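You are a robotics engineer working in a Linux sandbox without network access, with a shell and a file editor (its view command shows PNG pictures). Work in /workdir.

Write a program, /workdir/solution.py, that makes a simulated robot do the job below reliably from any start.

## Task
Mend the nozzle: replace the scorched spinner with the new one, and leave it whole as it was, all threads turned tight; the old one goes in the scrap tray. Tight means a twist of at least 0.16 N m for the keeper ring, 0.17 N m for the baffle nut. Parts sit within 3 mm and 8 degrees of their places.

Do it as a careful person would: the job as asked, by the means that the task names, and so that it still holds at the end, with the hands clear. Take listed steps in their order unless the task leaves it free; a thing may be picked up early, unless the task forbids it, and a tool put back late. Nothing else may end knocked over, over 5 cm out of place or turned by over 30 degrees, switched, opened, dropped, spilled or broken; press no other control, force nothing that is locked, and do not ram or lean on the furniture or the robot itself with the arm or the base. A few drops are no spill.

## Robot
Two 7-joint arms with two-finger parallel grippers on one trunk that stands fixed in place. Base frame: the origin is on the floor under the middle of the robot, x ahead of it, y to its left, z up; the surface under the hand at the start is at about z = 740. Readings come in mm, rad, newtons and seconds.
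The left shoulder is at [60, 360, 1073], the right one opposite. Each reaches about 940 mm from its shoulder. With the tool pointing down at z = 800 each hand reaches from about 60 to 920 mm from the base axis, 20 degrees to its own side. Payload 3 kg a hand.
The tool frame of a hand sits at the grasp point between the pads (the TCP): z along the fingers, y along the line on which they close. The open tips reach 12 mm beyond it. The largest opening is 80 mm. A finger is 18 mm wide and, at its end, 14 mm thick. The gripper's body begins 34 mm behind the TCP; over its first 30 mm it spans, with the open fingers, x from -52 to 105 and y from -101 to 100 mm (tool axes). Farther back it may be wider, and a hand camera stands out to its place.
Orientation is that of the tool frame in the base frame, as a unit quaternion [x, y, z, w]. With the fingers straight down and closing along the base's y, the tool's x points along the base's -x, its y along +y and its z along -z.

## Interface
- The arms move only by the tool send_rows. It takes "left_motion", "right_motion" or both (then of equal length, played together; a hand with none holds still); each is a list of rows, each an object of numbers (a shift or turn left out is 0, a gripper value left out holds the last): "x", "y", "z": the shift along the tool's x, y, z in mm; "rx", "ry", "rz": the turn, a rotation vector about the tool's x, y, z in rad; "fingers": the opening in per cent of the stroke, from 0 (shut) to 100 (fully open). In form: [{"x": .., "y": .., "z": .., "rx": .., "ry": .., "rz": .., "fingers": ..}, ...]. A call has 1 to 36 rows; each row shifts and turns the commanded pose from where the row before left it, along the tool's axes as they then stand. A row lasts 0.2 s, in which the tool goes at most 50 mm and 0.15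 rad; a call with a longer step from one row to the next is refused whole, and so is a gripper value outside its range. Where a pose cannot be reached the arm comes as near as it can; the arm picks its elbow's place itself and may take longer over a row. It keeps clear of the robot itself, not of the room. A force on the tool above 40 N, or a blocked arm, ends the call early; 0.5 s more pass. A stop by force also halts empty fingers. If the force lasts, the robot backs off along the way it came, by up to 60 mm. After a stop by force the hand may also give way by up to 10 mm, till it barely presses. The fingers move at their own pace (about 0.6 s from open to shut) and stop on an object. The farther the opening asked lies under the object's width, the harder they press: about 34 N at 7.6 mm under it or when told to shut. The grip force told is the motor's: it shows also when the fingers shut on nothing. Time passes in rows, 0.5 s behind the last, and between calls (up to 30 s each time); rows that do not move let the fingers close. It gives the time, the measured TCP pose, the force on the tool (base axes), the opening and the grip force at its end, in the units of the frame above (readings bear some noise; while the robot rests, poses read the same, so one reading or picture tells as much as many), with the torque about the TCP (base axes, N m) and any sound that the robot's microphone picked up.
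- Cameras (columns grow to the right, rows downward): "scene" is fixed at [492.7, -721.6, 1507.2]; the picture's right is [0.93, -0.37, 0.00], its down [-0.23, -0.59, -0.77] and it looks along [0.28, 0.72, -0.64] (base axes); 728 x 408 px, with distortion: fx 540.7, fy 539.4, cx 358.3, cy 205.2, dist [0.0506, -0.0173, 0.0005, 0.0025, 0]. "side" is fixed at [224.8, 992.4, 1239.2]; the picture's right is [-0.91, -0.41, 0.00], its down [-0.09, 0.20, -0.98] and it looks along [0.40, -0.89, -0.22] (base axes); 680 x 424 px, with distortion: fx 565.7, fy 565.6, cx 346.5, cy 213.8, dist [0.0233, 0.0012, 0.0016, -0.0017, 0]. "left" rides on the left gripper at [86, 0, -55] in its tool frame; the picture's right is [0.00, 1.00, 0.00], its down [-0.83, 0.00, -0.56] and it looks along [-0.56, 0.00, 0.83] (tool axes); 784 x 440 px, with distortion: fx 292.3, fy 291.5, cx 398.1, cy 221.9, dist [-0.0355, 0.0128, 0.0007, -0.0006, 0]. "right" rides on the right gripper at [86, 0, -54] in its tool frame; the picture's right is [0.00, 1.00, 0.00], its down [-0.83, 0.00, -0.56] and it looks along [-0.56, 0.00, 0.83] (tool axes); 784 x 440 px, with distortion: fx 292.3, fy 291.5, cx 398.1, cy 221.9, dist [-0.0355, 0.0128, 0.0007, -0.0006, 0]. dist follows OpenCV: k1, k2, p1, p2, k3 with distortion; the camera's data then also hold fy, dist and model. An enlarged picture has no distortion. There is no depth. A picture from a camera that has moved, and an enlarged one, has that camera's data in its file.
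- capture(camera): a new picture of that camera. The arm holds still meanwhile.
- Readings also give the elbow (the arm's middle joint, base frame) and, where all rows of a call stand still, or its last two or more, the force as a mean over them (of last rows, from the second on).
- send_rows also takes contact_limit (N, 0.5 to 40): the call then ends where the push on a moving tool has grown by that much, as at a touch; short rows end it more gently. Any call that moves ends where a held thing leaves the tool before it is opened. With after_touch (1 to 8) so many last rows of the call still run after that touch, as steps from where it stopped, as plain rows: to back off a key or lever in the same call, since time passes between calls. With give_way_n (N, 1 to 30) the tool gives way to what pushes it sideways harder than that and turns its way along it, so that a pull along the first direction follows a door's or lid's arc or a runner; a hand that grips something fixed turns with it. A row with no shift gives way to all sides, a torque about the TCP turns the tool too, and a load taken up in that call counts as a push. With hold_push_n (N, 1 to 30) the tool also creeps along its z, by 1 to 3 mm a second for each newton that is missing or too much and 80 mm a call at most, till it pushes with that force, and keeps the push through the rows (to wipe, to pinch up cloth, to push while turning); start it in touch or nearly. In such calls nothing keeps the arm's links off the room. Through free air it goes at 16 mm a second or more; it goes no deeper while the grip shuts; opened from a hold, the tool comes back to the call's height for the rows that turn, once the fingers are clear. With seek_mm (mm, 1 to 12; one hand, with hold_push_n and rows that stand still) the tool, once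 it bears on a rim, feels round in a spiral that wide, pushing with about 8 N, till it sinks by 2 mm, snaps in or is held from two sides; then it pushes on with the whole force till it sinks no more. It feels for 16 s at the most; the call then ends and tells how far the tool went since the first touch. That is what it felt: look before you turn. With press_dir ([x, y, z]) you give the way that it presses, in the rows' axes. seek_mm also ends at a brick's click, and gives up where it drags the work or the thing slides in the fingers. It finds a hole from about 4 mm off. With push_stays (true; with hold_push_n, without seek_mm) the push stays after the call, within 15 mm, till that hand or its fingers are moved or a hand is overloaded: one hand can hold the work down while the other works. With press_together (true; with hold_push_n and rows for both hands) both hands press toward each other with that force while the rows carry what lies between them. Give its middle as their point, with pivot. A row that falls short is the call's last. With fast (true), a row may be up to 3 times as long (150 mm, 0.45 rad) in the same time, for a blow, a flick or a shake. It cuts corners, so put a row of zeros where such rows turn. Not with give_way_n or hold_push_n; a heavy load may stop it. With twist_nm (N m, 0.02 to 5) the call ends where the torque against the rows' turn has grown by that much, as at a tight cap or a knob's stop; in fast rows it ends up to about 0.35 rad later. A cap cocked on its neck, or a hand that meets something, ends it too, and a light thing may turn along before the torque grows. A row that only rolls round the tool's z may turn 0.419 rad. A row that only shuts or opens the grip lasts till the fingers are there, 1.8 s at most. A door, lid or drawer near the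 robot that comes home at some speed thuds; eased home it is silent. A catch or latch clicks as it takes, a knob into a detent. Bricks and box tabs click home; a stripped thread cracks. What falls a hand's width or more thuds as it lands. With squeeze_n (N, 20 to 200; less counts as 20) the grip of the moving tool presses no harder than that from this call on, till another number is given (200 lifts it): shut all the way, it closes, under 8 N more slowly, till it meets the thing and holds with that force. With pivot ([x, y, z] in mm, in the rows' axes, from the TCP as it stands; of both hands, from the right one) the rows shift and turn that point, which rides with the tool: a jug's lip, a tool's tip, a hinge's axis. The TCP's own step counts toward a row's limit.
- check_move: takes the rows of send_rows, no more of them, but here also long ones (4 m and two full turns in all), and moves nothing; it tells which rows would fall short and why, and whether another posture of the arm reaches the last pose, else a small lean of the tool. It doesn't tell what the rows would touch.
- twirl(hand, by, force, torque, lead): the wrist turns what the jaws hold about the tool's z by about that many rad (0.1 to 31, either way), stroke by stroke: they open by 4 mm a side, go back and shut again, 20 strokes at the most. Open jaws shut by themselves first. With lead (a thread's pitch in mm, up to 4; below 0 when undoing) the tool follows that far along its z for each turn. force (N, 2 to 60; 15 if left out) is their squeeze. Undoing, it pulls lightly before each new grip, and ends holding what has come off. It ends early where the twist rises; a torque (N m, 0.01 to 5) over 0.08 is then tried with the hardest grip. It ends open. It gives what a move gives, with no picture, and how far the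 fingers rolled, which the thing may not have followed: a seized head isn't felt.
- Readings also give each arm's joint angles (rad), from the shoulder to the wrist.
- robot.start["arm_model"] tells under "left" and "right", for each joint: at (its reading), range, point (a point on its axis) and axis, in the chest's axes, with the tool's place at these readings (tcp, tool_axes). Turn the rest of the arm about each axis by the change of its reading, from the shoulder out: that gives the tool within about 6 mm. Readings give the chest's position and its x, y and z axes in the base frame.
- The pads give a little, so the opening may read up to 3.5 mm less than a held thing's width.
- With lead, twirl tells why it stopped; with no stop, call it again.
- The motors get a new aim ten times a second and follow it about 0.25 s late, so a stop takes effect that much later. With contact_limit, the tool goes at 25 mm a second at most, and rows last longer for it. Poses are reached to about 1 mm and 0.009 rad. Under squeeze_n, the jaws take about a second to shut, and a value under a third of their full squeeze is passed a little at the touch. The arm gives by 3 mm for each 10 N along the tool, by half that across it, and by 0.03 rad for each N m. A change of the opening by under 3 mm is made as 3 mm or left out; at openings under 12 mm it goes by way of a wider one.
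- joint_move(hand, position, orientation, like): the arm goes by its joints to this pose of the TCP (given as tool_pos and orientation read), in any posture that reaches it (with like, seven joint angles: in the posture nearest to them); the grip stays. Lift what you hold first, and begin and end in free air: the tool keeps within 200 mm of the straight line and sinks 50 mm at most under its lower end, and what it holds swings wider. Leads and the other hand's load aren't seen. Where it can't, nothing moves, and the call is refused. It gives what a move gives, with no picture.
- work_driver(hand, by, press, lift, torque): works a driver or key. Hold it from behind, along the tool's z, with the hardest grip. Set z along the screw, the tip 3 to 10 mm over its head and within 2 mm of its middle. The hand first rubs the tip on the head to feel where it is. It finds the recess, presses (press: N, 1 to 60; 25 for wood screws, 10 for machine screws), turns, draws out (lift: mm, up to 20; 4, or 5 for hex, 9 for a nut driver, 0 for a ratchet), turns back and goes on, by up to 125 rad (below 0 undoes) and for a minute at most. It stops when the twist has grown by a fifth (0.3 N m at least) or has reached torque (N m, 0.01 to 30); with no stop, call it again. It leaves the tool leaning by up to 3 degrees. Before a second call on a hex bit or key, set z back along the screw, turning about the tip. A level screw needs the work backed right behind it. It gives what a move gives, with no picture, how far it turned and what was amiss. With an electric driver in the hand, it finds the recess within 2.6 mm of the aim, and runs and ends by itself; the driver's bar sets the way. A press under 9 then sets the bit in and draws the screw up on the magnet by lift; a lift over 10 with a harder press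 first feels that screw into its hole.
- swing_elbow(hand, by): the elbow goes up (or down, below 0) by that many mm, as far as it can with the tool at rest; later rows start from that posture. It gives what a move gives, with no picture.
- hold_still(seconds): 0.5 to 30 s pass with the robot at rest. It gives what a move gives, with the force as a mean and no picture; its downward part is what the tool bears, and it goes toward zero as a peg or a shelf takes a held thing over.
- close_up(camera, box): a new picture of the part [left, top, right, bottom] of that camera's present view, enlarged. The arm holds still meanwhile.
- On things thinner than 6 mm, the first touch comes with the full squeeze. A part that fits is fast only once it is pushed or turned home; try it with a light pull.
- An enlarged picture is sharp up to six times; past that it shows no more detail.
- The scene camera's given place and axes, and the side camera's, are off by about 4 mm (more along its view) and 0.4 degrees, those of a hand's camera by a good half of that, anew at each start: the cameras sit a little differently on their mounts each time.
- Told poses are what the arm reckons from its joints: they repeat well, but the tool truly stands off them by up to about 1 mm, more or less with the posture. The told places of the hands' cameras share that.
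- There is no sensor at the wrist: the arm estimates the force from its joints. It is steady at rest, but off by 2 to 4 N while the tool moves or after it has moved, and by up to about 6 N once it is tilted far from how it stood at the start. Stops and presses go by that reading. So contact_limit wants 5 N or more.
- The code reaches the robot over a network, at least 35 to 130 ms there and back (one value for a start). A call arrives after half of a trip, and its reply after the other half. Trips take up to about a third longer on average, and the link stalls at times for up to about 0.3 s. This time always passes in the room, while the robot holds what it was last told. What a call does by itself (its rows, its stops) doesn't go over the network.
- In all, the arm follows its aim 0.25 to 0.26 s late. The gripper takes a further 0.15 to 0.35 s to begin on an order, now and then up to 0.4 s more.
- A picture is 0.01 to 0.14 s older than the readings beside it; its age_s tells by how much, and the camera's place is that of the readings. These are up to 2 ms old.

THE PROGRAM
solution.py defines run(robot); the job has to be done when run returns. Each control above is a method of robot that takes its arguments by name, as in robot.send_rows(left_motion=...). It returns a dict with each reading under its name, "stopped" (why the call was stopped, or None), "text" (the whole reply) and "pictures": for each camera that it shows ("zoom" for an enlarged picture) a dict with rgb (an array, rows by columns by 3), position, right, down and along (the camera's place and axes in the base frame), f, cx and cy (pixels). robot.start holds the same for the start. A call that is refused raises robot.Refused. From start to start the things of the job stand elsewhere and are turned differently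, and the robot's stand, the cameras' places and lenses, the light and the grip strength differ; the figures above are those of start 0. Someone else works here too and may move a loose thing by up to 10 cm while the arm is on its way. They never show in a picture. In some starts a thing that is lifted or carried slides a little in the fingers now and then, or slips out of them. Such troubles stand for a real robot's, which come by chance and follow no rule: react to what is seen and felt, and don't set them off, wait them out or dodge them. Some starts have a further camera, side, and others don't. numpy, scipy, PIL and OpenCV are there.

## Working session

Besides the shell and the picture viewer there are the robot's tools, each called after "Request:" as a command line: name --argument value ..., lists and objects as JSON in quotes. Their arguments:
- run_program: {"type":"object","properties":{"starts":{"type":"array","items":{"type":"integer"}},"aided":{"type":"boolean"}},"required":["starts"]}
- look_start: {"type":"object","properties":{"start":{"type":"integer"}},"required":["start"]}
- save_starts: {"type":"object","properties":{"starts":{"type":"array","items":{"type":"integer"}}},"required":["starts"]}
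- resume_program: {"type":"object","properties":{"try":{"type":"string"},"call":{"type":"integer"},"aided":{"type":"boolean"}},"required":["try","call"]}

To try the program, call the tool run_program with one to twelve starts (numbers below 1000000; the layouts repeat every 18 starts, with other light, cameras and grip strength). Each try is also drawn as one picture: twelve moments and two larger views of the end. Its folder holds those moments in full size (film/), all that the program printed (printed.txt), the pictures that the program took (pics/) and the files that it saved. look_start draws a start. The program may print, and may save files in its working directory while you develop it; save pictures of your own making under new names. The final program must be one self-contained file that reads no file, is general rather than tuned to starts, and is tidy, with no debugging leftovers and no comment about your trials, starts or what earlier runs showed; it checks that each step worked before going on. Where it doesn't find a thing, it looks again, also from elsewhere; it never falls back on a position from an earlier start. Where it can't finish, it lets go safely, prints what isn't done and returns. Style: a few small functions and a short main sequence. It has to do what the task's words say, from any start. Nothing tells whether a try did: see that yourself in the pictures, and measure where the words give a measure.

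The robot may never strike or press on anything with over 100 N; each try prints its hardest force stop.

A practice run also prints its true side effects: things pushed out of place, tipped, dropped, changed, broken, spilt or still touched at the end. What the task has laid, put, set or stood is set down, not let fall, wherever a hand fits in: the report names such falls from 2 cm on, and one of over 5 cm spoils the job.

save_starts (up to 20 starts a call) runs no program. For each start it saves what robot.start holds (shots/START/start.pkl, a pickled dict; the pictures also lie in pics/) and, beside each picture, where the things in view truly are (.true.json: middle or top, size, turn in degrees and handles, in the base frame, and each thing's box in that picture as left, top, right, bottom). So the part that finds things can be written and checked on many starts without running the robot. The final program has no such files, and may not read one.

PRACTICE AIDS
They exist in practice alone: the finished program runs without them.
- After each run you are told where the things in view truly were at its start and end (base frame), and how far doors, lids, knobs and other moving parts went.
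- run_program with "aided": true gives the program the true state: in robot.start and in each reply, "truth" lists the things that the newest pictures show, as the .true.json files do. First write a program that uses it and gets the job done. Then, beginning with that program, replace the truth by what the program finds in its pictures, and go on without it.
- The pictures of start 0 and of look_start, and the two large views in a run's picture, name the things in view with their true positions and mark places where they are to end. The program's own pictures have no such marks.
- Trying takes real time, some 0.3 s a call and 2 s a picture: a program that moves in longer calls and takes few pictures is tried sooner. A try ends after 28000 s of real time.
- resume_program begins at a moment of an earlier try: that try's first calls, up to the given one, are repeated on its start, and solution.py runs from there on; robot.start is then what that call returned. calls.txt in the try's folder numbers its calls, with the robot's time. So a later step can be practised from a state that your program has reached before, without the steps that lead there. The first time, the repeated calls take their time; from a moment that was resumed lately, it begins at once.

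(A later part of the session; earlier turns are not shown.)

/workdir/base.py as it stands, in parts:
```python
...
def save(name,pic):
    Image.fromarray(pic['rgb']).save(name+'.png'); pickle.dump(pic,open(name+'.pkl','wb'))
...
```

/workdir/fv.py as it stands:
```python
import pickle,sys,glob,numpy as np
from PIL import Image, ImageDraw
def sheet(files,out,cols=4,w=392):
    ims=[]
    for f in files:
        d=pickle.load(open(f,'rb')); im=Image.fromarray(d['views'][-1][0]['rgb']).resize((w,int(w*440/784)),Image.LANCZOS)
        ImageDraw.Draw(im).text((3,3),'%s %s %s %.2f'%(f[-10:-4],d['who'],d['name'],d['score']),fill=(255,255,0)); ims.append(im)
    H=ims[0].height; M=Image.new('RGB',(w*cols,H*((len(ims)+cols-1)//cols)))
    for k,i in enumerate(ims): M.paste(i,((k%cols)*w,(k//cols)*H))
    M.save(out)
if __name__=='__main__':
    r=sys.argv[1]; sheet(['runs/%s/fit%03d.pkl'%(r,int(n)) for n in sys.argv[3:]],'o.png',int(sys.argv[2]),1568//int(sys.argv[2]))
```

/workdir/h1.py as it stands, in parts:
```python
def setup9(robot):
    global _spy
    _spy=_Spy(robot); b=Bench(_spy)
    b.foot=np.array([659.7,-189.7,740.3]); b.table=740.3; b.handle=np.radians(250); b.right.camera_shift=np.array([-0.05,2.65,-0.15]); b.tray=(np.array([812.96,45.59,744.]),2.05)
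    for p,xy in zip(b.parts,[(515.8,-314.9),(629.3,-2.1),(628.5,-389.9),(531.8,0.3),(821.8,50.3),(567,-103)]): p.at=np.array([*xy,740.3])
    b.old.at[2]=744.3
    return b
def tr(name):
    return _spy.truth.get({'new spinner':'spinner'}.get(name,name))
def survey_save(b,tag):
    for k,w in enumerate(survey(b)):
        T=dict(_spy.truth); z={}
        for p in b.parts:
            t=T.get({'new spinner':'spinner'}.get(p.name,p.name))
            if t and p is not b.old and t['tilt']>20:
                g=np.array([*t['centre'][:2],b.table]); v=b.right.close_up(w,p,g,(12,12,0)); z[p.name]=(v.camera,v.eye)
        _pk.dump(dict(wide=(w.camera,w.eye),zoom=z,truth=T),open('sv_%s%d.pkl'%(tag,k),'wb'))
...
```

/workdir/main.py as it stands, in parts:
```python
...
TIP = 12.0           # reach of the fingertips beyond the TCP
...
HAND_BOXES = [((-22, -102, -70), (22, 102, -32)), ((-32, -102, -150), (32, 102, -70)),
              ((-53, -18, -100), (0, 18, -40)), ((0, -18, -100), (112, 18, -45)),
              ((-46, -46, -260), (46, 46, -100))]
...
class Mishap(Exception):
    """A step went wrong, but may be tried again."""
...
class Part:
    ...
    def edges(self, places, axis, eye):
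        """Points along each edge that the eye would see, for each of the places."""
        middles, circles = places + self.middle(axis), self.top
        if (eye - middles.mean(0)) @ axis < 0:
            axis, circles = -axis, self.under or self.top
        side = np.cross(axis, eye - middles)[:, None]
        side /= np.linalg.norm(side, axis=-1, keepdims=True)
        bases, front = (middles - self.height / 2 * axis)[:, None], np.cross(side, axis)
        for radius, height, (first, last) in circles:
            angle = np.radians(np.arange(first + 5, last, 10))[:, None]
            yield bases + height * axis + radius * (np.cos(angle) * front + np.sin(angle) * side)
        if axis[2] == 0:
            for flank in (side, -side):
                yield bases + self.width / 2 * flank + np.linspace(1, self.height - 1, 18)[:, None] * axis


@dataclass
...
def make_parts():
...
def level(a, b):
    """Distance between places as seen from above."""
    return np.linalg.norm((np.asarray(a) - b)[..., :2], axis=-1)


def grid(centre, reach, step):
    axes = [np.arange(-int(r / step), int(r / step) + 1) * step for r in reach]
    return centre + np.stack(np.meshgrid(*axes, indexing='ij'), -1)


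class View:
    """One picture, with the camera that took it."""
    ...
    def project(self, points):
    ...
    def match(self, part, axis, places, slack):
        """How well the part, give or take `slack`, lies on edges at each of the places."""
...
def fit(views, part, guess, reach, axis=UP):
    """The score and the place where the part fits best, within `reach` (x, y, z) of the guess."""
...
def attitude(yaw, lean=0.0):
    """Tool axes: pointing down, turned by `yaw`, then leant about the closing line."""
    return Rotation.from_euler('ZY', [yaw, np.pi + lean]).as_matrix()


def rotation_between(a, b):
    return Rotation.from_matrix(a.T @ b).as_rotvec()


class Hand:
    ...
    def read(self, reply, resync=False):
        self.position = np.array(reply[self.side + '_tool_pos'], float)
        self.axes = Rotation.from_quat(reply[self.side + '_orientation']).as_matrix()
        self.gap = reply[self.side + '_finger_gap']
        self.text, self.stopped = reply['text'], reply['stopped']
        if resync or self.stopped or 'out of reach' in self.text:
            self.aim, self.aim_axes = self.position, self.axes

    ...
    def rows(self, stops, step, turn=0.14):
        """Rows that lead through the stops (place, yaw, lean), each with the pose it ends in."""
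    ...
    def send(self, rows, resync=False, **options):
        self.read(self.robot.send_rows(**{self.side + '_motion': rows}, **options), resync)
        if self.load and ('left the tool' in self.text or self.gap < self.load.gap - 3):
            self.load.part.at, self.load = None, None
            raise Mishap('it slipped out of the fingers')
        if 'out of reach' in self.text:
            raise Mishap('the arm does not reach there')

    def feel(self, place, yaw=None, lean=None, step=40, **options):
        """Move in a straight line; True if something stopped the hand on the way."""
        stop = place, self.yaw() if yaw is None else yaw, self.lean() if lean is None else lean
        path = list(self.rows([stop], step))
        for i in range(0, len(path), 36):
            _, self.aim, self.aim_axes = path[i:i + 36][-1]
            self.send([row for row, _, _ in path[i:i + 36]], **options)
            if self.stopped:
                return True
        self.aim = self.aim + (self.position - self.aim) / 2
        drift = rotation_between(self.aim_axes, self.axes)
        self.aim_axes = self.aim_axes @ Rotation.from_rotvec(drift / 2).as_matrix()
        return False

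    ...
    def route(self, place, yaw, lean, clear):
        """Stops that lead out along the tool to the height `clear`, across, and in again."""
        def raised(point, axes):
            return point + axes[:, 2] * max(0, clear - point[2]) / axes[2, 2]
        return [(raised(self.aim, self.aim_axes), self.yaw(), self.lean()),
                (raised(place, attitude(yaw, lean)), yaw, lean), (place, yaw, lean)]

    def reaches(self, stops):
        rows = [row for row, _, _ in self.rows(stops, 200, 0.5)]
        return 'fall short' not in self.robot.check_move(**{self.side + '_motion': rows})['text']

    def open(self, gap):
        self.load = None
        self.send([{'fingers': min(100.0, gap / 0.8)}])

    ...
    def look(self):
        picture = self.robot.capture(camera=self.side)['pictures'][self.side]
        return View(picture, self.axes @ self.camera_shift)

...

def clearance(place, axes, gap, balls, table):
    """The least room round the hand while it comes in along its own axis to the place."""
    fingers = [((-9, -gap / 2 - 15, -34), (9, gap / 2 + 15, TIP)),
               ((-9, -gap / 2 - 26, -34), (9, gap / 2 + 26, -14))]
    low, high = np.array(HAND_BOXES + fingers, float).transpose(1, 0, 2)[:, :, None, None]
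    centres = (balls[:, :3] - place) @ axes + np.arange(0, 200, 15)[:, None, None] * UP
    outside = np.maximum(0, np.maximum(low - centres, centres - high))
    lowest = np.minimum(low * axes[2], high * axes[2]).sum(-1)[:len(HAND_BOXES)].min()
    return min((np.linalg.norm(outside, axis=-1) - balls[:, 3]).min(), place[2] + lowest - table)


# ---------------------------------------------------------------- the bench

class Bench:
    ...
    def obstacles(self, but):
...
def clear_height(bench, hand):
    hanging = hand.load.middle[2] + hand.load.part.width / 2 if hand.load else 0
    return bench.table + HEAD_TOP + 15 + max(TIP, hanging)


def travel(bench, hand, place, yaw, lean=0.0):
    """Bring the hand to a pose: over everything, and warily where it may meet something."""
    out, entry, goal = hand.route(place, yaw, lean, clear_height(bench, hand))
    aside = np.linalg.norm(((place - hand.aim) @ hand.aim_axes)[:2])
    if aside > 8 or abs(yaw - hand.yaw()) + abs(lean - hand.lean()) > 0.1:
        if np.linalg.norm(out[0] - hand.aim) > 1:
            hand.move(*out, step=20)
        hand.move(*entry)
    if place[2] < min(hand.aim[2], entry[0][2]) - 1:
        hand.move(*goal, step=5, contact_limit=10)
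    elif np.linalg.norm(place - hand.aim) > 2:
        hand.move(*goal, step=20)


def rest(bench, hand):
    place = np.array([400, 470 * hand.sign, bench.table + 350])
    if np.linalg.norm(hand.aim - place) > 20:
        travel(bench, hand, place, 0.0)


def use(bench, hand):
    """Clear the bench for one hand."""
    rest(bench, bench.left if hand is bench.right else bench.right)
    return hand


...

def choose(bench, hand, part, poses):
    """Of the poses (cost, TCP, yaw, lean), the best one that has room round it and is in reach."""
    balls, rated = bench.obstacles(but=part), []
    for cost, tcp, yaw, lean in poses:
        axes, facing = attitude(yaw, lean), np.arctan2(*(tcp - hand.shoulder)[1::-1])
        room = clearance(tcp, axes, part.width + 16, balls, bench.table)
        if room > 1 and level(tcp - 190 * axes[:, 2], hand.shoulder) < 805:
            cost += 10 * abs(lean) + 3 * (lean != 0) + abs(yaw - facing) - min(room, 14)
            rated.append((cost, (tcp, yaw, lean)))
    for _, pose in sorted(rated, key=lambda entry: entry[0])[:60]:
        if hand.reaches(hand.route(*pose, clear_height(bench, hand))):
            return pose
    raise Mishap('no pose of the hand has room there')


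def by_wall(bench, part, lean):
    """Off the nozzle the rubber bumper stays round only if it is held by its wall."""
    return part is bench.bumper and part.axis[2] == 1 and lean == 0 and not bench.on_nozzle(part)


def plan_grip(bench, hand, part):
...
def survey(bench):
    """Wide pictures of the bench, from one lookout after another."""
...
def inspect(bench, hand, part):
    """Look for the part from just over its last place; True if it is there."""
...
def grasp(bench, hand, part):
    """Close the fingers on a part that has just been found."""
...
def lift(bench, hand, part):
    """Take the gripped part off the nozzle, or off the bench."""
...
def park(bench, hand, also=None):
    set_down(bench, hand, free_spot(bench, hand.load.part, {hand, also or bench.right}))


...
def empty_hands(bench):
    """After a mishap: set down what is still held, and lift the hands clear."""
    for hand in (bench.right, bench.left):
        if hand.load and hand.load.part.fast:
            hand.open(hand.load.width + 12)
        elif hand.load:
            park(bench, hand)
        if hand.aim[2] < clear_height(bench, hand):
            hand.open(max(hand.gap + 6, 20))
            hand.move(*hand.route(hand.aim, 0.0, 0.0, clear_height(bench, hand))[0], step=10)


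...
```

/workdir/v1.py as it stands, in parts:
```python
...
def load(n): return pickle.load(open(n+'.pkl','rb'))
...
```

```bash
cd /workdir && grep -vE "^\s+#.*(conta=10|right=[0-9]+ \[)" runs/019_start9/printed.txt | cut -c1-230 | head -90; python3 fv.py 019_start9 3 6 7 8 9 10
```

```text
 choose rubber bumper #5
  plan (array([ 512.06, -290.18,  795.3 ]), np.float64(0.1499999999999988), 0.0)
  FIT1 inspect rubber bumper [ 515.55 -314.75  740.3 ] score 1.03 d_guess [-0.25  0.15  0.  ] err [-0.45  0.25  0.3 ] tilt 0 yaw -12.0
      alt [-0. -0. -1.] [ 515.4  -314.75  740.3 ] score 0.56 err [-0.6   0.25  0.3 ]
 grasp rubber bumper #10
 choose rubber bumper #10
  plan (array([ 512.11, -315.27,  774.5 ]), np.float64(0.1499999999999988), -0.45)
    #16 580s send_ right=7 conta=8 [512.1, -315.9, 774.1] yaw 0.15 lean -0.45 F [-1.4, 2.0, 3.7] gap 73.9 
    #17 582s send_ right=1 squee=200 [512.2, -314.9, 774.7] yaw 0.15 lean -0.45 F [-2.0, 1.5, 1.2] gap 31.4 
 lift rubber bumper #17
 park #18
 choose rubber bumper #18
      check: right hand would fall short: row 7, 8 (row 7: the arm is stretched; short by 54.0 mm and 0.209 rad; another posture of the arm rea
      check: right hand would fall short: row 7, 8 (row 7: the arm is stretched; short by 37.0 mm and 0.157 rad; another posture of the arm rea
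      check: right hand would fall short: row 8 (row 8: the arm is stretched; short by 12.0 mm and 0.052 rad; another posture of the arm reache
  plan (array([ 470.48, -195.29,  778.5 ]), np.float64(1.499999999999998), 0.95)
    #27 608s send_ right=13 conta=6 [471.7, -187.7, 778.8] yaw 1.50 lean 0.95 F [-0.6, -1.7, 0.7] gap 31.4 >> stopped in row 11 (right hand): touch
TIPPED rubber bumper {'name': 'rubber bumper', 'centre': [475.0, -190.0, 769.0], 'size': [59.0, 59.0, 54.0], 'yaw': -4.0, 'tilt': 90, 'foot_top_z': [734.0, 804.0]} [-0. -1.  0.]
 choose keeper ring #31
  plan (array([531.8,   0.3, 761.3]), np.float64(0.5999999999999985), 0.0)
  FIT2 inspect keeper ring [532.05   0.05 740.3 ] score 1.02 d_guess [ 0.25 -0.25  0.  ] err [ 0.05  0.05 -0.2 ] tilt 0 yaw 16.0
 grasp keeper ring #37
 choose keeper ring #37
  plan (array([529.18,  -1.91, 757.02]), np.float64(0.5999999999999985), -0.45)
    #44 642s send_ right=7 conta=8 [529.0, -1.7, 757.3] yaw 0.60 lean -0.45 F [-1.6, 1.6, 2.4] gap 53.4 
    #45 644s send_ right=1 squee=200 [529.0, -1.8, 757.3] yaw 0.60 lean -0.45 F [-1.5, 1.5, 2.5] gap 37.4 
 lift keeper ring #45
 park #46
 choose keeper ring #46
      check: right hand would fall short: row 6, 7, 8, 9 (row 6: joint 1 at its end (1 is at the shoulder); short by 36.0 mm and 0.105 rad; ano
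      check: right hand would fall short: row 6, 7, 8, 9 (row 6: joint 1 at its end (1 is at the shoulder); short by 35.0 mm and 0.105 rad; ano
      check: right hand would fall short: row 6, 7, 8 (row 6: joint 1 at its end (1 is at the shoulder); short by 34.0 mm and 0.087 rad; anothe
      check: right hand would fall short: row 6, 7, 8, 9 (row 6: joint 1 at its end (1 is at the shoulder); short by 30.0 mm and 0.087 rad; ano
      check: right hand would fall short: row 5, 6, 7 (row 5: the arm is stretched; short by 5.0 mm and 0.017 rad; another posture of the arm r
      check: right hand would fall short: row 7, 8, 9, 10 (row 7: joint 1 at its end (1 is at the shoulder); short by 46.0 mm and 0.14 rad; ano
      check: right hand would fall short: row 6, 7 (row 6: the arm is stretched; short by 118.0 mm and 0.367 rad; another posture of the arm re
      check: right hand would fall short: row 7, 8, 9, 10 (row 7: joint 1 at its end (1 is at the shoulder); short by 42.0 mm and 0.122 rad; an
      check: right hand would fall short: row 6, 7 (row 6: the arm is stretched; short by 102.0 mm and 0.314 rad; another posture of the arm re
      check: right hand would fall short: row 8, 9 (row 8: the arm is stretched; short by 108.0 mm and 0.332 rad; another posture of the arm re
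      check: right hand would fall short: row 9, 10 (row 9: the arm is stretched; short by 82.0 mm and 0.262 rad; another posture of the arm re
      check: right hand would fall short: row 9, 10 (row 9: the arm is stretched; short by 48.0 mm and 0.157 rad; another posture of the arm re
  plan (array([ 537.92, -444.54,  765.42]), np.float64(-1.3500000000000003), 0.95)
    #64 673s send_ right=13 conta=6 [540.4, -450.8, 765.2] yaw -1.35 lean 0.95 F [1.6, 0.4, 1.2] gap 37.4 >> stopped in row 10 (right hand): touch
TIPPED keeper ring {'name': 'keeper ring', 'centre': [536.0, -446.0, 759.0], 'size': [38.0, 38.0, 15.0], 'yaw': -167.0, 'tilt': 90, 'foot_top_z': [737.0, 782.0]} [-0.17  0.98  0.  ]
 choose baffle nut #68
  plan (array([629.3,  -2.1, 755.3]), np.float64(0.5999999999999985), 0.0)
  FIT3 inspect baffle nut [629.4   -1.95 740.3 ] score 0.93 d_guess [0.1  0.15 0.  ] err [-0.6   0.05  0.3 ] tilt 0 yaw -161.0
 grasp baffle nut #74
 choose baffle nut #74
  plan (array([626.27,  -3.46, 757.02]), np.float64(0.4499999999999986), -0.45)
    #81 708s send_ right=7 conta=8 [626.3, -3.8, 756.8] yaw 0.45 lean -0.45 F [-0.4, 2.5, 2.2] gap 40.3 
    #82 710s send_ right=1 squee=200 [626.4, -3.8, 756.9] yaw 0.45 lean -0.45 F [-0.2, 2.8, 2.1] gap 23.7 
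 lift baffle nut #82
 park #83
 choose baffle nut #83
      check: right hand would fall short: row 5, 6, 7, 8 (row 5: the arm is stretched; short by 32.0 mm and 0.14 rad; no clear posture reaches 
      check: right hand would fall short: row 6, 7, 8, 9 (row 6: the arm is stretched; short by 47.0 mm and 0.227 rad; no clear posture reaches
      check: right hand would fall short: row 5, 6, 7, 8 (row 5: the arm is stretched; short by 24.0 mm and 0.122 rad; no clear posture reaches
      check: right hand would fall short: row 6, 7, 8, 9 (row 6: the arm is stretched; short by 36.0 mm and 0.175 rad; another posture of the a
      check: right hand would fall short: row 5, 6, 7, 8 (row 5: the arm is stretched; short by 14.0 mm and 0.07 rad; another posture of the ar
      check: right hand would fall short: row 7, 8, 9, 10 (row 7: the arm is stretched; short by 31.0 mm and 0.175 rad; another posture of the 
      check: right hand would fall short: row 6, 7, 8 (row 6: the arm is stretched; short by 13.0 mm and 0.087 rad; another posture of the arm 
      check: right hand would fall short: row 7, 8, 9 (row 7: the arm is stretched; short by 11.0 mm and 0.07 rad; another posture of the arm r
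      check: right hand would fall short: row 7, 8 (row 7: the arm is stretched; short by 37.0 mm and 0.279 rad; another posture of the arm rea
      check: right hand would fall short: row 8, 9 (row 8: the arm would meet the other arm; short by 29.0 mm and 0.192 rad; another posture of
  plan (array([600.03,  84.38, 761.69]), np.float64(-0.7500000000000007), 0.7)
    #99 731s send_ right=12 conta=6 [602.3, 82.4, 761.5] yaw -0.74 lean 0.70 F [2.8, -0.7, 0.9] gap 23.7 >> stopped in row 9 (right hand): touch
TIPPED baffle nut {'name': 'baffle nut', 'centre': [596.0, 79.0, 753.0], 'size': [25.0, 25.0, 12.0], 'yaw': -123.0, 'tilt': 90, 'foot_top_z': [736.0, 769.0]} [-0.77  0.64  0.  ]
 choose new spinner #103
  plan (array([ 567. , -103. ,  754.8]), np.float64(0.1499999999999988), 0.0)
  FIT4 inspect new spinner [ 567.  -102.6  740.3] score 1.04 d_guess [0.  0.4 0. ] err [0.  0.4 0.3] tilt 0 yaw 20.0
  COLOUR new spinner [4.88 4.77 4.57] r-b 0.31
 grasp new spinner #109
 choose new spinner #109
  plan (array([ 563.56, -103.12,  757.02]), np.float64(0.1499999999999988), -0.45)
    #116 764s send_ right=7 conta=8 [563.5, -102.9, 756.7] yaw 0.15 lean -0.45 F [-3.0, 0.9, 2.6] gap 61.8 
    #117 766s send_ right=1 squee=200 [563.4, -102.8, 756.7] yaw 0.15 lean -0.45 F [-3.1, 0.9, 2.7] gap 45.6 
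 lift new spinner #117
 park #118
 choose new spinner #118
      check: right hand would fall short: row 5, 6, 7, 8 (row 5: the arm is stretched; short by 81.0 mm and 0.175 rad; no clear posture reaches
      check: right hand would fall short: row 5, 6, 7, 8 (row 5: the arm is stretched; short by 80.0 mm and 0.175 rad; no clear posture reaches
      check: right hand would fall short: row 5, 6, 7, 8 (row 5: the arm is stretched; short by 79.0 mm and 0.175 rad; no clear posture reaches
      check: right hand would fall short: row 6, 7, 8, 9 (row 6: the arm is stretched; short by 109.0 mm and 0.244 rad; no clear posture reache
      check: right hand would fall short: row 4, 5, 6, 7 (row 4: the arm is stretched; short by 26.0 mm and 0.052 rad; no clear posture reaches
      check: right hand would fall short: row 6, 7, 8, 9 (row 6: the arm is stretched; short by 101.0 mm and 0.227 rad; no clear posture reache
      check: right hand would fall short: row 5, 6, 7, 8 (row 5: the arm is stretched; short by 67.0 mm and 0.175 rad; no clear posture reaches
      check: right hand would fall short: row 6, 7, 8, 9 (row 6: the arm is stretched; short by 90.0 mm and 0.209 rad; no clear posture reaches
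      check: right hand would fall short: row 5, 6, 7, 8 (row 5: the arm is stretched; short by 57.0 mm and 0.157 rad; another posture of the a
      check: right hand would fall short: row 6, 7, 8, 9 (row 6: the arm is stretched; short by 74.0 mm and 0.192 rad; another posture of the a
```

View /workdir/o.png

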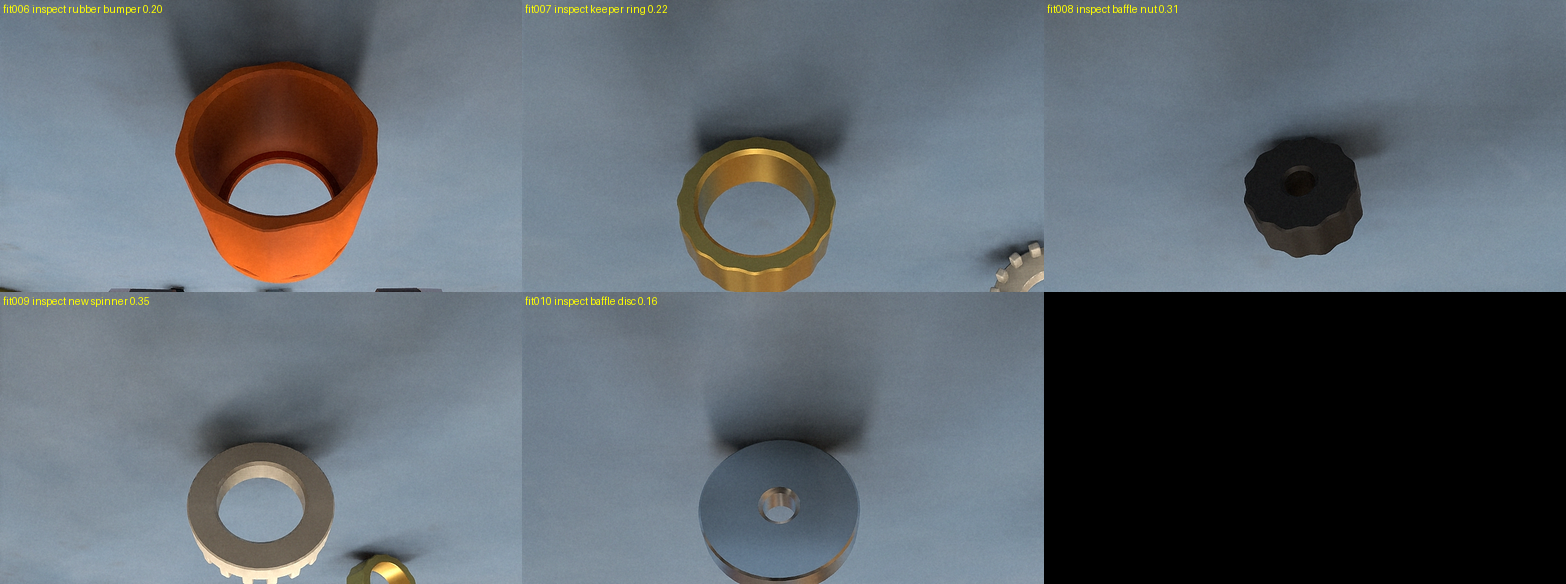

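```bash
cd /workdir && cat > ev.py <<'EOF'
import pickle,glob,sys,numpy as np,cv2
from PIL import Image, ImageDraw
import importlib, main as M
np.set_printoptions(suppress=True,precision=2,linewidth=200)
UP=M.UP
def mk(ce):
    v=M.View(ce[0],0); v.eye=ce[1]; return v
PARTS={p.name:p for p in M.make_parts()}
def pose(view,part,guess,reach):
    places=M.grid(guess,reach,2.0).reshape(-1,3)
    axes=[UP]+[-UP]*bool(part.under)+[max(M.LYING,key=lambda a:view.match(part,a,places,2.0).max())]
    return [(*M.fit([view],part,guess,reach,a),a) for a in axes]
def draw(view,part,place,axis,text='',w=520,crop=None):
    im=Image.fromarray(view.camera['rgb']).resize((1568,880),Image.LANCZOS); d=ImageDraw.Draw(im)
    allp=[]
    for pts in part.edges(np.array([place]),axis,view.eye):
        for x,y in (view.project(pts)[0]+0.5)*2: d.ellipse([x-2,y-2,x+2,y+2],fill=(0,255,0)); allp.append((x,y))
    allp=np.array(allp); c=(allp.min(0)+allp.max(0))/2; h=np.ptp(allp,axis=0).max()*0.62
    im=im.crop([int(c[0]-h),int(c[1]-h),int(c[0]+h),int(c[1]+h)]).resize((w,w),Image.LANCZOS); ImageDraw.Draw(im).text((3,3),text,fill=(255,255,0)); return im
def sheet(ims,cols,out='o.png'):
    W,H=ims[0].size; S=Image.new('RGB',(W*cols,H*((len(ims)+cols-1)//cols)))
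    for k,i in enumerate(ims): S.paste(i,((k%cols)*W,(k//cols)*H))
    S.save(out)
def tn(n): return {'new spinner':'spinner'}.get(n,n)
def cases(run,fits=(),sv='*'):
    for n in fits:
        d=pickle.load(open('runs/%s/fit%03d.pkl'%(run,n),'rb')); yield 'f%d'%n,mk(d['views'][0]),PARTS[d['name']],d['truth']
    for f in sorted(glob.glob('runs/%s/sv_%s.pkl'%(run,sv))):
        d=pickle.load(open(f,'rb'))
        for n,z in d['zoom'].items(): yield f[-9:-4],mk(z),PARTS[n],d['truth'][tn(n)]
if __name__=='__main__':
    ims=[]
    for tag,v,p,t in cases('019_start9',range(6,11)):
        g=np.array([*t['centre'][:2],740.3]); r=pose(v,p,g+[3,-2,0],(12,12,0)); s,pl,a=max(r,key=lambda x:x[0])
        print(tag,p.name,'scores',np.array([x[0] for x in r]),'axis',a,'err',(pl-g)[:2])
        ims.append(draw(v,p,pl,a,'%s %.2f'%(tag,s),w=260))
    sheet(ims,6)
EOF
time python3 ev.py
```

```text
f6 rubber bumper scores [0.2  0.19 0.39] axis [0. 1. 0.] err [-2.    1.75]
f7 keeper ring scores [0.22 0.66] axis [-0.17  0.98  0.  ] err [-0.15 -3.15]
f8 baffle nut scores [0.31 0.51] axis [-0.77  0.64  0.  ] err [ 0.6  -2.15]
f9 new spinner scores [0.27 0.23 0.7 ] axis [ 0.64 -0.77  0.  ] err [ 2.   -4.75]
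f10 baffle disc scores [0.16 0.66] axis [0. 1. 0.] err [-0.25 -1.55]
side0 rubber bumper scores [0.2  0.19 0.37] axis [-0. -1.  0.] err [ 1.65 -1.  ]
side0 baffle nut scores [0.31 0.57] axis [-0.87  0.5   0.  ] err [-1.55  0.05]
side0 baffle disc scores [0.25 0.63] axis [0. 1. 0.] err [-0.85 -1.15]
side0 keeper ring scores [0.41 0.58] axis [-0.17  0.98  0.  ] err [ 0.4  -1.55]
side0 new spinner scores [0.23 0.23 0.65] axis [ 0.64 -0.77  0.  ] err [ 4.6  -5.35]
side1 rubber bumper scores [0.18 0.23 0.44] axis [0. 1. 0.] err [0.2 0. ]
side1 baffle nut scores [0.27 0.69] axis [-0.87  0.5   0.  ] err [-0.7  -0.45]
side1 baffle disc scores [0.29 0.53] axis [0. 1. 0.] err [-0.4 -1. ]
side1 keeper ring scores [0.31 0.41] axis [-0.17  0.98  0.  ] err [0.85 0.75]
side1 new spinner scores [0.23 0.19 0.42] axis [-0.64  0.77  0.  ] err [0.85 0.25]
side2 rubber bumper scores [0.2  0.29 0.41] axis [0. 1. 0.] err [-0.65 -1.05]
side2 baffle nut scores [0.29 0.69] axis [-0.87  0.5   0.  ] err [-2.55 -1.9 ]
side2 baffle disc scores [0.28 0.3 ] axis [1. 0. 0.] err [11.6 -5.4]
side2 keeper ring scores [0.26 0.5 ] axis [-0.17  0.98  0.  ] err [-1.   -0.75]
side2 new spinner scores [0.25 0.21 0.58] axis [-0.64  0.77  0.  ] err [-0.6  -0.15]
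side3 rubber bumper scores [0. 0. 0.] axis [0. 0. 1.] err [ -9. -14.]
side3 baffle nut scores [0.31 0.44] axis [-0.77  0.64  0.  ] err [-1.55 -1.  ]
side3 baffle disc scores [0.02 0.03] axis [0. 1. 0.] err [15.  -5.6]
side3 keeper ring scores [0.13 0.22] axis [-0.98  0.17  0.  ] err [11.75  1.8 ]
side3 new spinner scores [0.19 0.18 0.49] axis [ 0.64 -0.77  0.  ] err [ 4.75 -6.  ]
side4 rubber bumper scores [0.18 0.22 0.37] axis [0.17 0.98 0.  ] err [-3.85  3.45]
side4 baffle nut scores [0.32 0.44] axis [-0.77  0.64  0.  ] err [-2.3 -1. ]
side4 baffle disc scores [0.2 0.5] axis [0. 1. 0.] err [-1.6  -1.85]
side4 keeper ring scores [0.34 0.52] axis [-0.34  0.94  0.  ] err [0.  0.4]
side4 new spinner scores [0.27 0.29 0.74] axis [-0.64  0.77  0.  ] err [-0.4   0.55]
real	0m58.758s
user	0m51.438s
sys	0m7.259s
```

View /workdir/o.png

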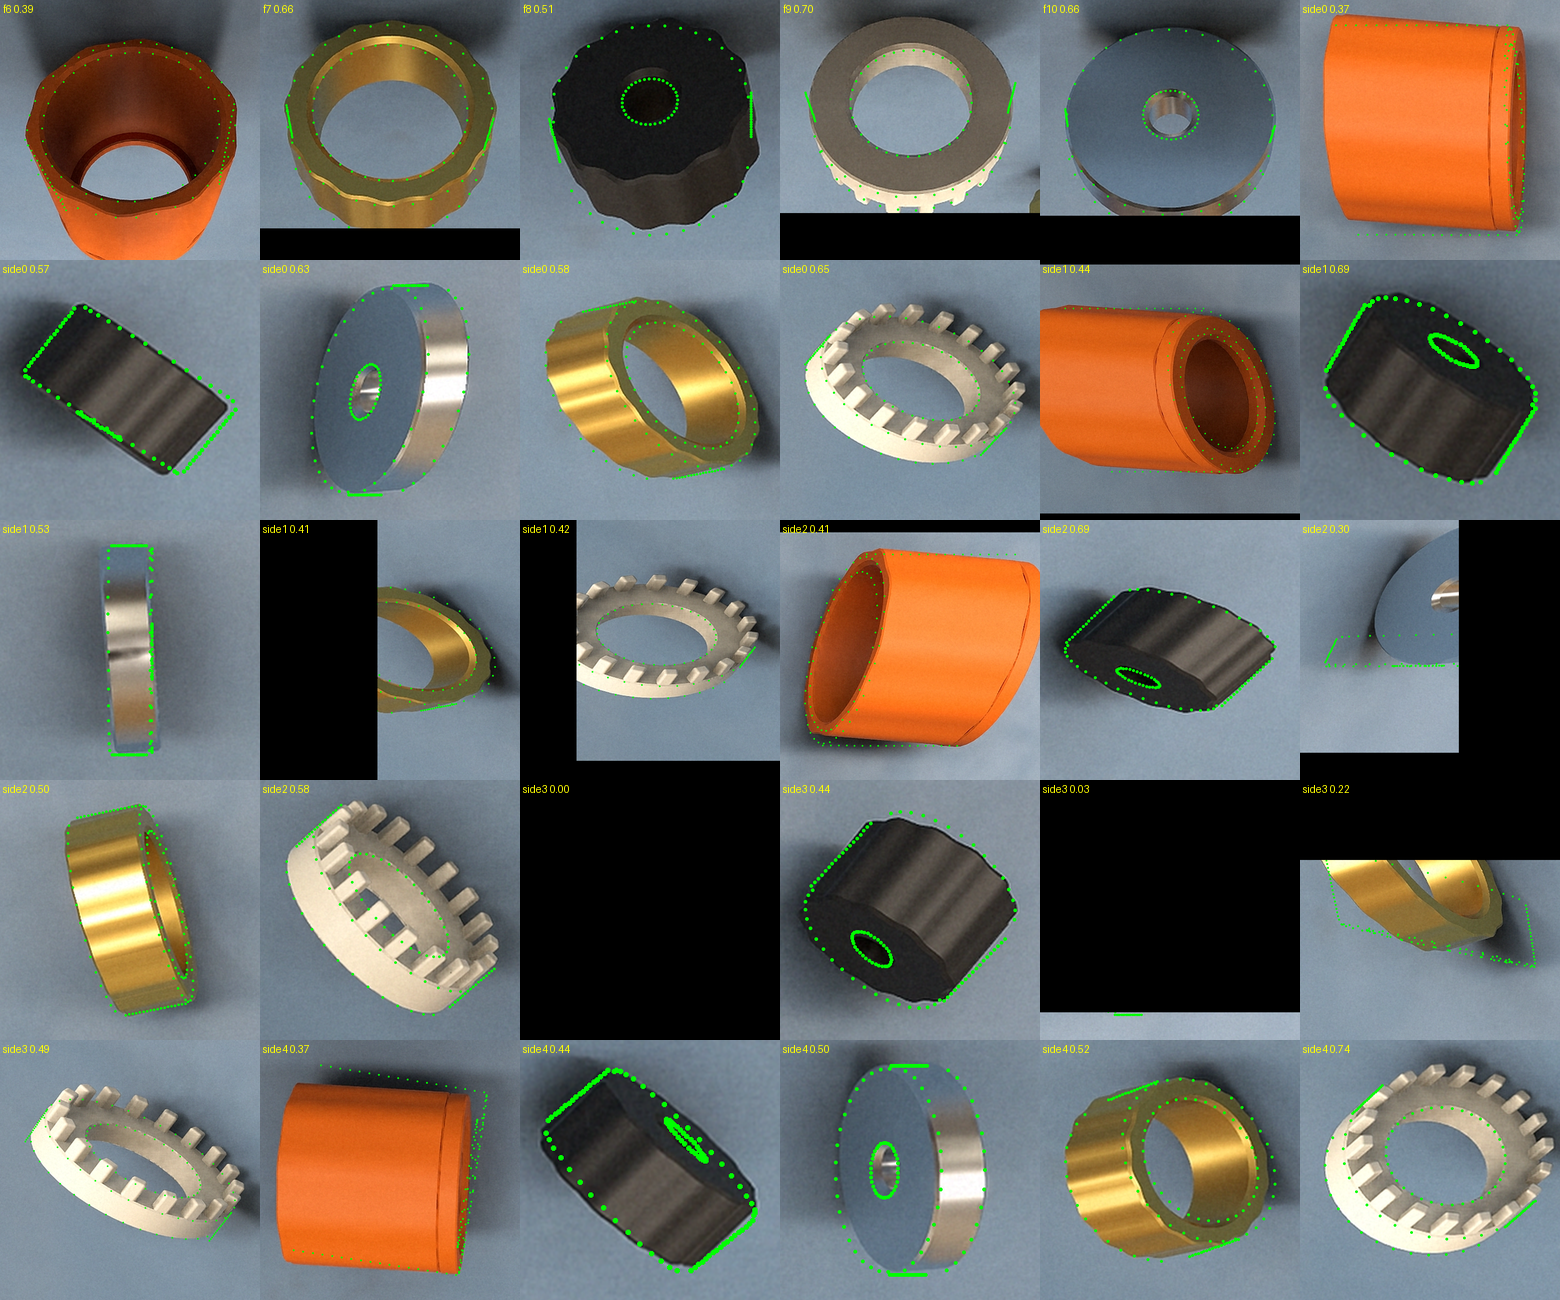

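```bash
cd /workdir && cat > ed.py <<'EOF'
class Ed:
    def __init__(s,f='main.py'): s.f=f; s.s=open(f).read()
    def rep(s,a,b):
        assert s.s.count(a)==1,(s.s.count(a),a); s.s=s.s.replace(a,b)
    def between(s,a,b,new):
        i=s.s.index(a); j=s.s.index(b,i) if b else len(s.s); s.s=s.s[:i]+new+s.s[j:]
    def save(s): open(s.f,'w').write(s.s)
EOF
python3 - <<'EOF'
from ed import Ed
e=Ed()
e.between("    def feel(self","    def reaches",'''    def follow(self, stops, step=40, **options):
        """Move straight from stop to stop; True if something stopped the hand on the way."""
        path = list(self.rows(stops, step))
        for i in range(0, len(path), 36):
            _, self.aim, self.aim_axes = path[i:i + 36][-1]
            self.send([row for row, _, _ in path[i:i + 36]], **options)
            if self.stopped:
                return True
        self.aim = self.aim + (self.position - self.aim) / 2
        drift = rotation_between(self.aim_axes, self.axes)
        self.aim_axes = self.aim_axes @ Rotation.from_rotvec(drift / 2).as_matrix()
        return False

    def feel(self, place, **options):
        return self.follow([(place, self.yaw(), self.lean())], **options)

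    def go(self, stops, **options):
        if self.follow(stops, **options):
            raise Mishap('the hand met something')

    def move(self, place, yaw=None, lean=None, **options):
        yaw, lean = self.yaw() if yaw is None else yaw, self.lean() if lean is None else lean
        self.go([(place, yaw, lean)], **options)

''')
e.between("def clearance(","# ---------------------------------------------------------------- the bench",'''def clearance(path, axes, gap, balls, table):
    """The least room round the hand while its TCP is at the points of the path."""
    fingers = [((-9, -gap / 2 - 15, -34), (9, gap / 2 + 15, TIP)),
               ((-9, -gap / 2 - 26, -34), (9, gap / 2 + 26, -14))]
    low, high = np.array(HAND_BOXES + fingers, float).transpose(1, 0, 2)[:, :, None, None]
    centres = (balls[:, :3] - path[:, None]) @ axes
    outside = np.maximum(0, np.maximum(low - centres, centres - high))
    lowest = np.minimum(low * axes[2], high * axes[2]).sum(-1)[:len(HAND_BOXES)].min()
    return min((np.linalg.norm(outside, axis=-1) - balls[:, 3]).min(), path[:, 2].min() + lowest - table)


''')
e.between("def travel(","def rest(",'''def way_up(bench, hand, place, yaw, lean):
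    """Stops from a pose out along the tool, then straight up till the hand is over everything."""
    corner = place - attitude(yaw, lean)[:, 2] * max(0, bench.table + 75 - place[2]) / np.cos(lean)
    top = corner + max(0, clear_height(bench, hand) - corner[2]) * UP
    return [(place, yaw, lean), (corner, yaw, lean), (top, yaw, lean)]


def rise_clear(bench, hand):
    if hand.aim[2] < clear_height(bench, hand) - 2:
        hand.go(way_up(bench, hand, hand.aim, hand.yaw(), hand.lean())[1:], step=20)


def travel(bench, hand, place, yaw, lean=0.0):
    """Bring the hand to a pose: over everything, and warily where it may meet something."""
    stops = [(place, yaw, lean)]
    aside = np.linalg.norm(((place - hand.aim) @ hand.aim_axes)[:2])
    if aside > 8 or abs(yaw - hand.yaw()) + abs(lean - hand.lean()) > 0.1:
        *stops, top = way_up(bench, hand, place, yaw, lean)
        rise_clear(bench, hand)
        hand.move(*top)
    if place[2] < min(hand.aim[2], clear_height(bench, hand)) - 1:
        hand.go(stops[::-1], step=5, contact_limit=10)
    elif np.linalg.norm(place - hand.aim) > 2:
        hand.go(stops[:1], step=20)


''')
e.between("def choose(","def by_wall",'''def choose(bench, hand, part, poses):
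    """Of the poses (cost, TCP, yaw, lean), the best one that has room round it and is in reach."""
    balls, rated = bench.obstacles(but=part), []
    for cost, tcp, yaw, lean in poses:
        stops, axes = way_up(bench, hand, tcp, yaw, lean), attitude(yaw, lean)
        path = np.r_[np.linspace(tcp, stops[1][0], 5), np.linspace(stops[1][0], stops[2][0], 10)]
        room = clearance(path, axes, part.width + 16, balls, bench.table)
        stretch = level(path - 190 * axes[:, 2], hand.shoulder).max()
        if room > 1 and stretch < 805:
            facing = np.arctan2(*(tcp - hand.shoulder)[1::-1])
            cost += 10 * abs(lean) + 3 * (lean != 0) + abs(yaw - facing) + stretch / 50 - min(room, 14)
            rated.append((cost, stops))
    start = way_up(bench, hand, hand.aim, hand.yaw(), hand.lean())[1:]
    for _, stops in sorted(rated, key=lambda entry: entry[0])[:80]:
        if hand.reaches(start + stops[::-1]):
            return stops[0]
    raise Mishap('no pose of the hand has room there')


''')
e.rep("            hand.move(*hand.route(hand.aim, 0.0, 0.0, clear_height(bench, hand))[0], step=10)\n","            rise_clear(bench, hand)\n")
e.rep('''        bases, front = (middles - self.height / 2 * axis)[:, None], np.cross(side, axis)
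        for radius, height, (first, last) in circles:
            angle = np.radians(np.arange(first + 5, last, 10))[:, None]
            yield bases + height * axis + radius * (np.cos(angle) * front + np.sin(angle) * side)
        if axis[2] == 0:
            for flank in (side, -side):
                yield bases + self.width / 2 * flank + np.linspace(1, self.height - 1, 18)[:, None] * axis
''','''        bases, front = (middles - self.height / 2 * axis)[:, None], np.cross(side, axis)
        for radius, height, (first, last) in circles:
            angle = np.radians(np.arange(first + 5, last, 10))[:, None]
            yield bases + height * axis + radius * (np.cos(angle) * front + np.sin(angle) * side)
        if axis[2] == 0:
            for flank in (side, -side):
                along = np.arange(1, self.height, 2)[:, None] * axis
                yield bases + (self.width / 2 - 0.7) * flank + along
''')
e.save()
EOF
cat > h2.py <<'EOF'
def run(robot):
    b=setup9(robot); use(b,b.right)
    st=[(b.bumper,(475,-190),(0,1)),(b.keeper,(536,-446),(-0.2,0.98)),(b.nut,(596,79),(-0.84,0.54)),(b.new,(652,-485),(-0.63,0.78)),(b.disc,(504,92),(0.05,1))]
    for p,xy,a in st: p.at=np.array([*xy,b.table]); p.axis=np.array([*a,0.])/np.hypot(*a)
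    for _ in zip(range(3),survey(b)): pass
    h=b.right
    for p,_,_ in st:
        try:
            grasp(b,h,p); lift(b,h,p); park(b,h)
            h.move(h.aim+60*UP); h.look(); t=tr(p.name); print('TIPPED',p.name,t,p.axis)
            if t: p.at=np.array([*t['centre'][:2],b.table])
            p.axis=UP; inspect(b,h,p)
        except Mishap as m: print('MISHAP',m); empty_hands(b)
    survey_save(b,'flip')
EOF
cat main.py debug.py h1.py h2.py > solution.py; tail -2 runs/019_start9/calls.txt; grep TIPPED runs/019_start9/printed.txt | sed 's/{.*}//'
```

```text
420 951.0 s capture
421 951.1 s close_up
TIPPED rubber bumper  [-0. -1.  0.]
TIPPED keeper ring  [-0.17  0.98  0.  ]
TIPPED baffle nut  [-0.77  0.64  0.  ]
TIPPED new spinner  [ 0.64 -0.77  0.  ]
TIPPED baffle disc  [0. 1. 0.]
```

```bash
cd /workdir && sed -i 's/(475,-190),(0,1))/(475,-190),(0.07,-1))/; s/(-0.63,0.78)/(0.63,-0.78)/' h2.py && cat main.py debug.py h1.py h2.py > solution.py
```

```text
(no output)
```

Request:
resume_program --try "019_start9" --call 421 --aided true

```text
start 9: the program crashed; ended at 1215 s after 114 calls; force stops 0; side effects: fn baffle is still touched; picture: runs/020_start9/film.png
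truly, at the start (base frame, mm): spinner middle [567.0, -103.0, 748.0], turned 20.0 degrees; baffle disc middle [660.0, -190.0, 909.0], turned -20.0 degrees; keeper ring middle [660.0, -190.0, 897.0], turned -20.0 degrees; baffle nut middle [660.0, -190.0, 919.0], turned -20.0 degrees; rubber bumper middle [660.0, -190.0, 883.0], turned -20.0 degrees; scrap top [814.0, 48.0, 744.0], turned -63.0 degrees; scrap tray middle [814.0, 48.0, 755.0], turned -63.0 degrees
truly, at the end (base frame, mm): spinner middle [497.0, 186.0, 748.0], turned -3.0 degrees; baffle disc middle [505.0, 105.0, 773.0], turned 4.0 degrees; keeper ring middle [515.0, -314.0, 748.0], turned -23.0 degrees; baffle nut middle [636.0, -379.0, 746.0], turned -84.0 degrees; rubber bumper middle [502.0, -71.0, 767.0], turned 12.0 degrees; scorched spinner middle [820.0, 48.0, 752.0], turned 49.0 degrees; scrap top [815.0, 48.0, 744.0], turned -63.0 degrees; scrap tray middle [815.0, 48.0, 755.0], turned -63.0 degrees
.90 lean -0.00 F [1.8, 0.2, -0.3] gap 49.6 
    #108 1200s send_ right=8 [496.4, 186.3, 952.0] yaw 0.90 lean -0.00 F [1.9, 0.6, -0.6] gap 49.6 
    #109 1202s send_ right=10 [507.9, 139.3, 952.3] yaw 1.50 lean 0.70 F [2.1, -1.2, -1.0] gap 49.6 
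    #110 1210s send_ right=36 conta=10 [505.1, 118.1, 786.9] yaw 1.50 lean 0.70 F [0.7, -3.2, 1.8] gap 49.6 
    #111 1211s send_ right=1 conta=10 [505.2, 115.1, 783.2] yaw 1.50 lean 0.70 F [0.8, -1.1, 0.2] gap 49.6 
    #112 1212s send_ right=7 conta=8 [504.4, 97.5, 763.8] yaw 1.50 lean 0.70 F [0.5, -2.4, 0.1] gap 49.6 
    #113 1214s send_ right=1 squee=200 [504.6, 97.4, 763.8] yaw 1.50 lean 0.70 F [0.2, -1.6, -0.6] gap 34.1 
 lift baffle disc #113
    #114 1215s send_ right=2 [505.2, 110.7, 779.2] yaw 1.50 lean 0.70 F [-0.6, -1.2, 0.0] gap 34.1 
 park #114
MISHAP there is no room on the bench
 empty_hands #114
 park #114
Traceback (most recent call last):
  File "solution.py", line 947, in run
    grasp(b,h,p); lift(b,h,p); park(b,h)
                               ~~~~^^^^^
  File "solution.py", line 888, in g
    r=f(bench,*a,**k)
  File "solution.py", line 707, in park
    set_down(bench, hand, free_spot(bench, hand.load.part, {hand, also or bench.right}))
                          ~~~~~~~~~^^^^^^^^^^^^^^^^^^^^^^^^^^^^^^^^^^^^^^^^^^^^^^^^^^^^
  File "solution.py", line 688, in free_spot
    raise Mishap('there is no room on the bench')
<run_path>.Mishap: there is no room on the bench

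During handling of the above exception, another exception occurred:

Traceback (most recent call last):
  File "solution.py", line 951, in run
    except Mishap as m: print('MISHAP',m); empty_hands(b)
                                           ~~~~~~~~~~~^^^
  File "solution.py", line 888, in g
    r=f(bench,*a,**k)
  File "solution.py", line 762, in empty_hands
    park(bench, hand)
    ~~~~^^^^^^^^^^^^^
  File "solution.py", line 888, in g
    r=f(bench,*a,**k)
  File "solution.py", line 707, in park
    set_down(bench, hand, free_spot(bench, hand.load.part, {hand, also or bench.right}))
                          ~~~~~~~~~^^^^^^^^^^^^^^^^^^^^^^^^^^^^^^^^^^^^^^^^^^^^^^^^^^^^
  File "solution.py", line 688, in free_spot
    raise Mishap('there is no room on the bench')
<run_path>.Mishap: there is no room on the bench
```

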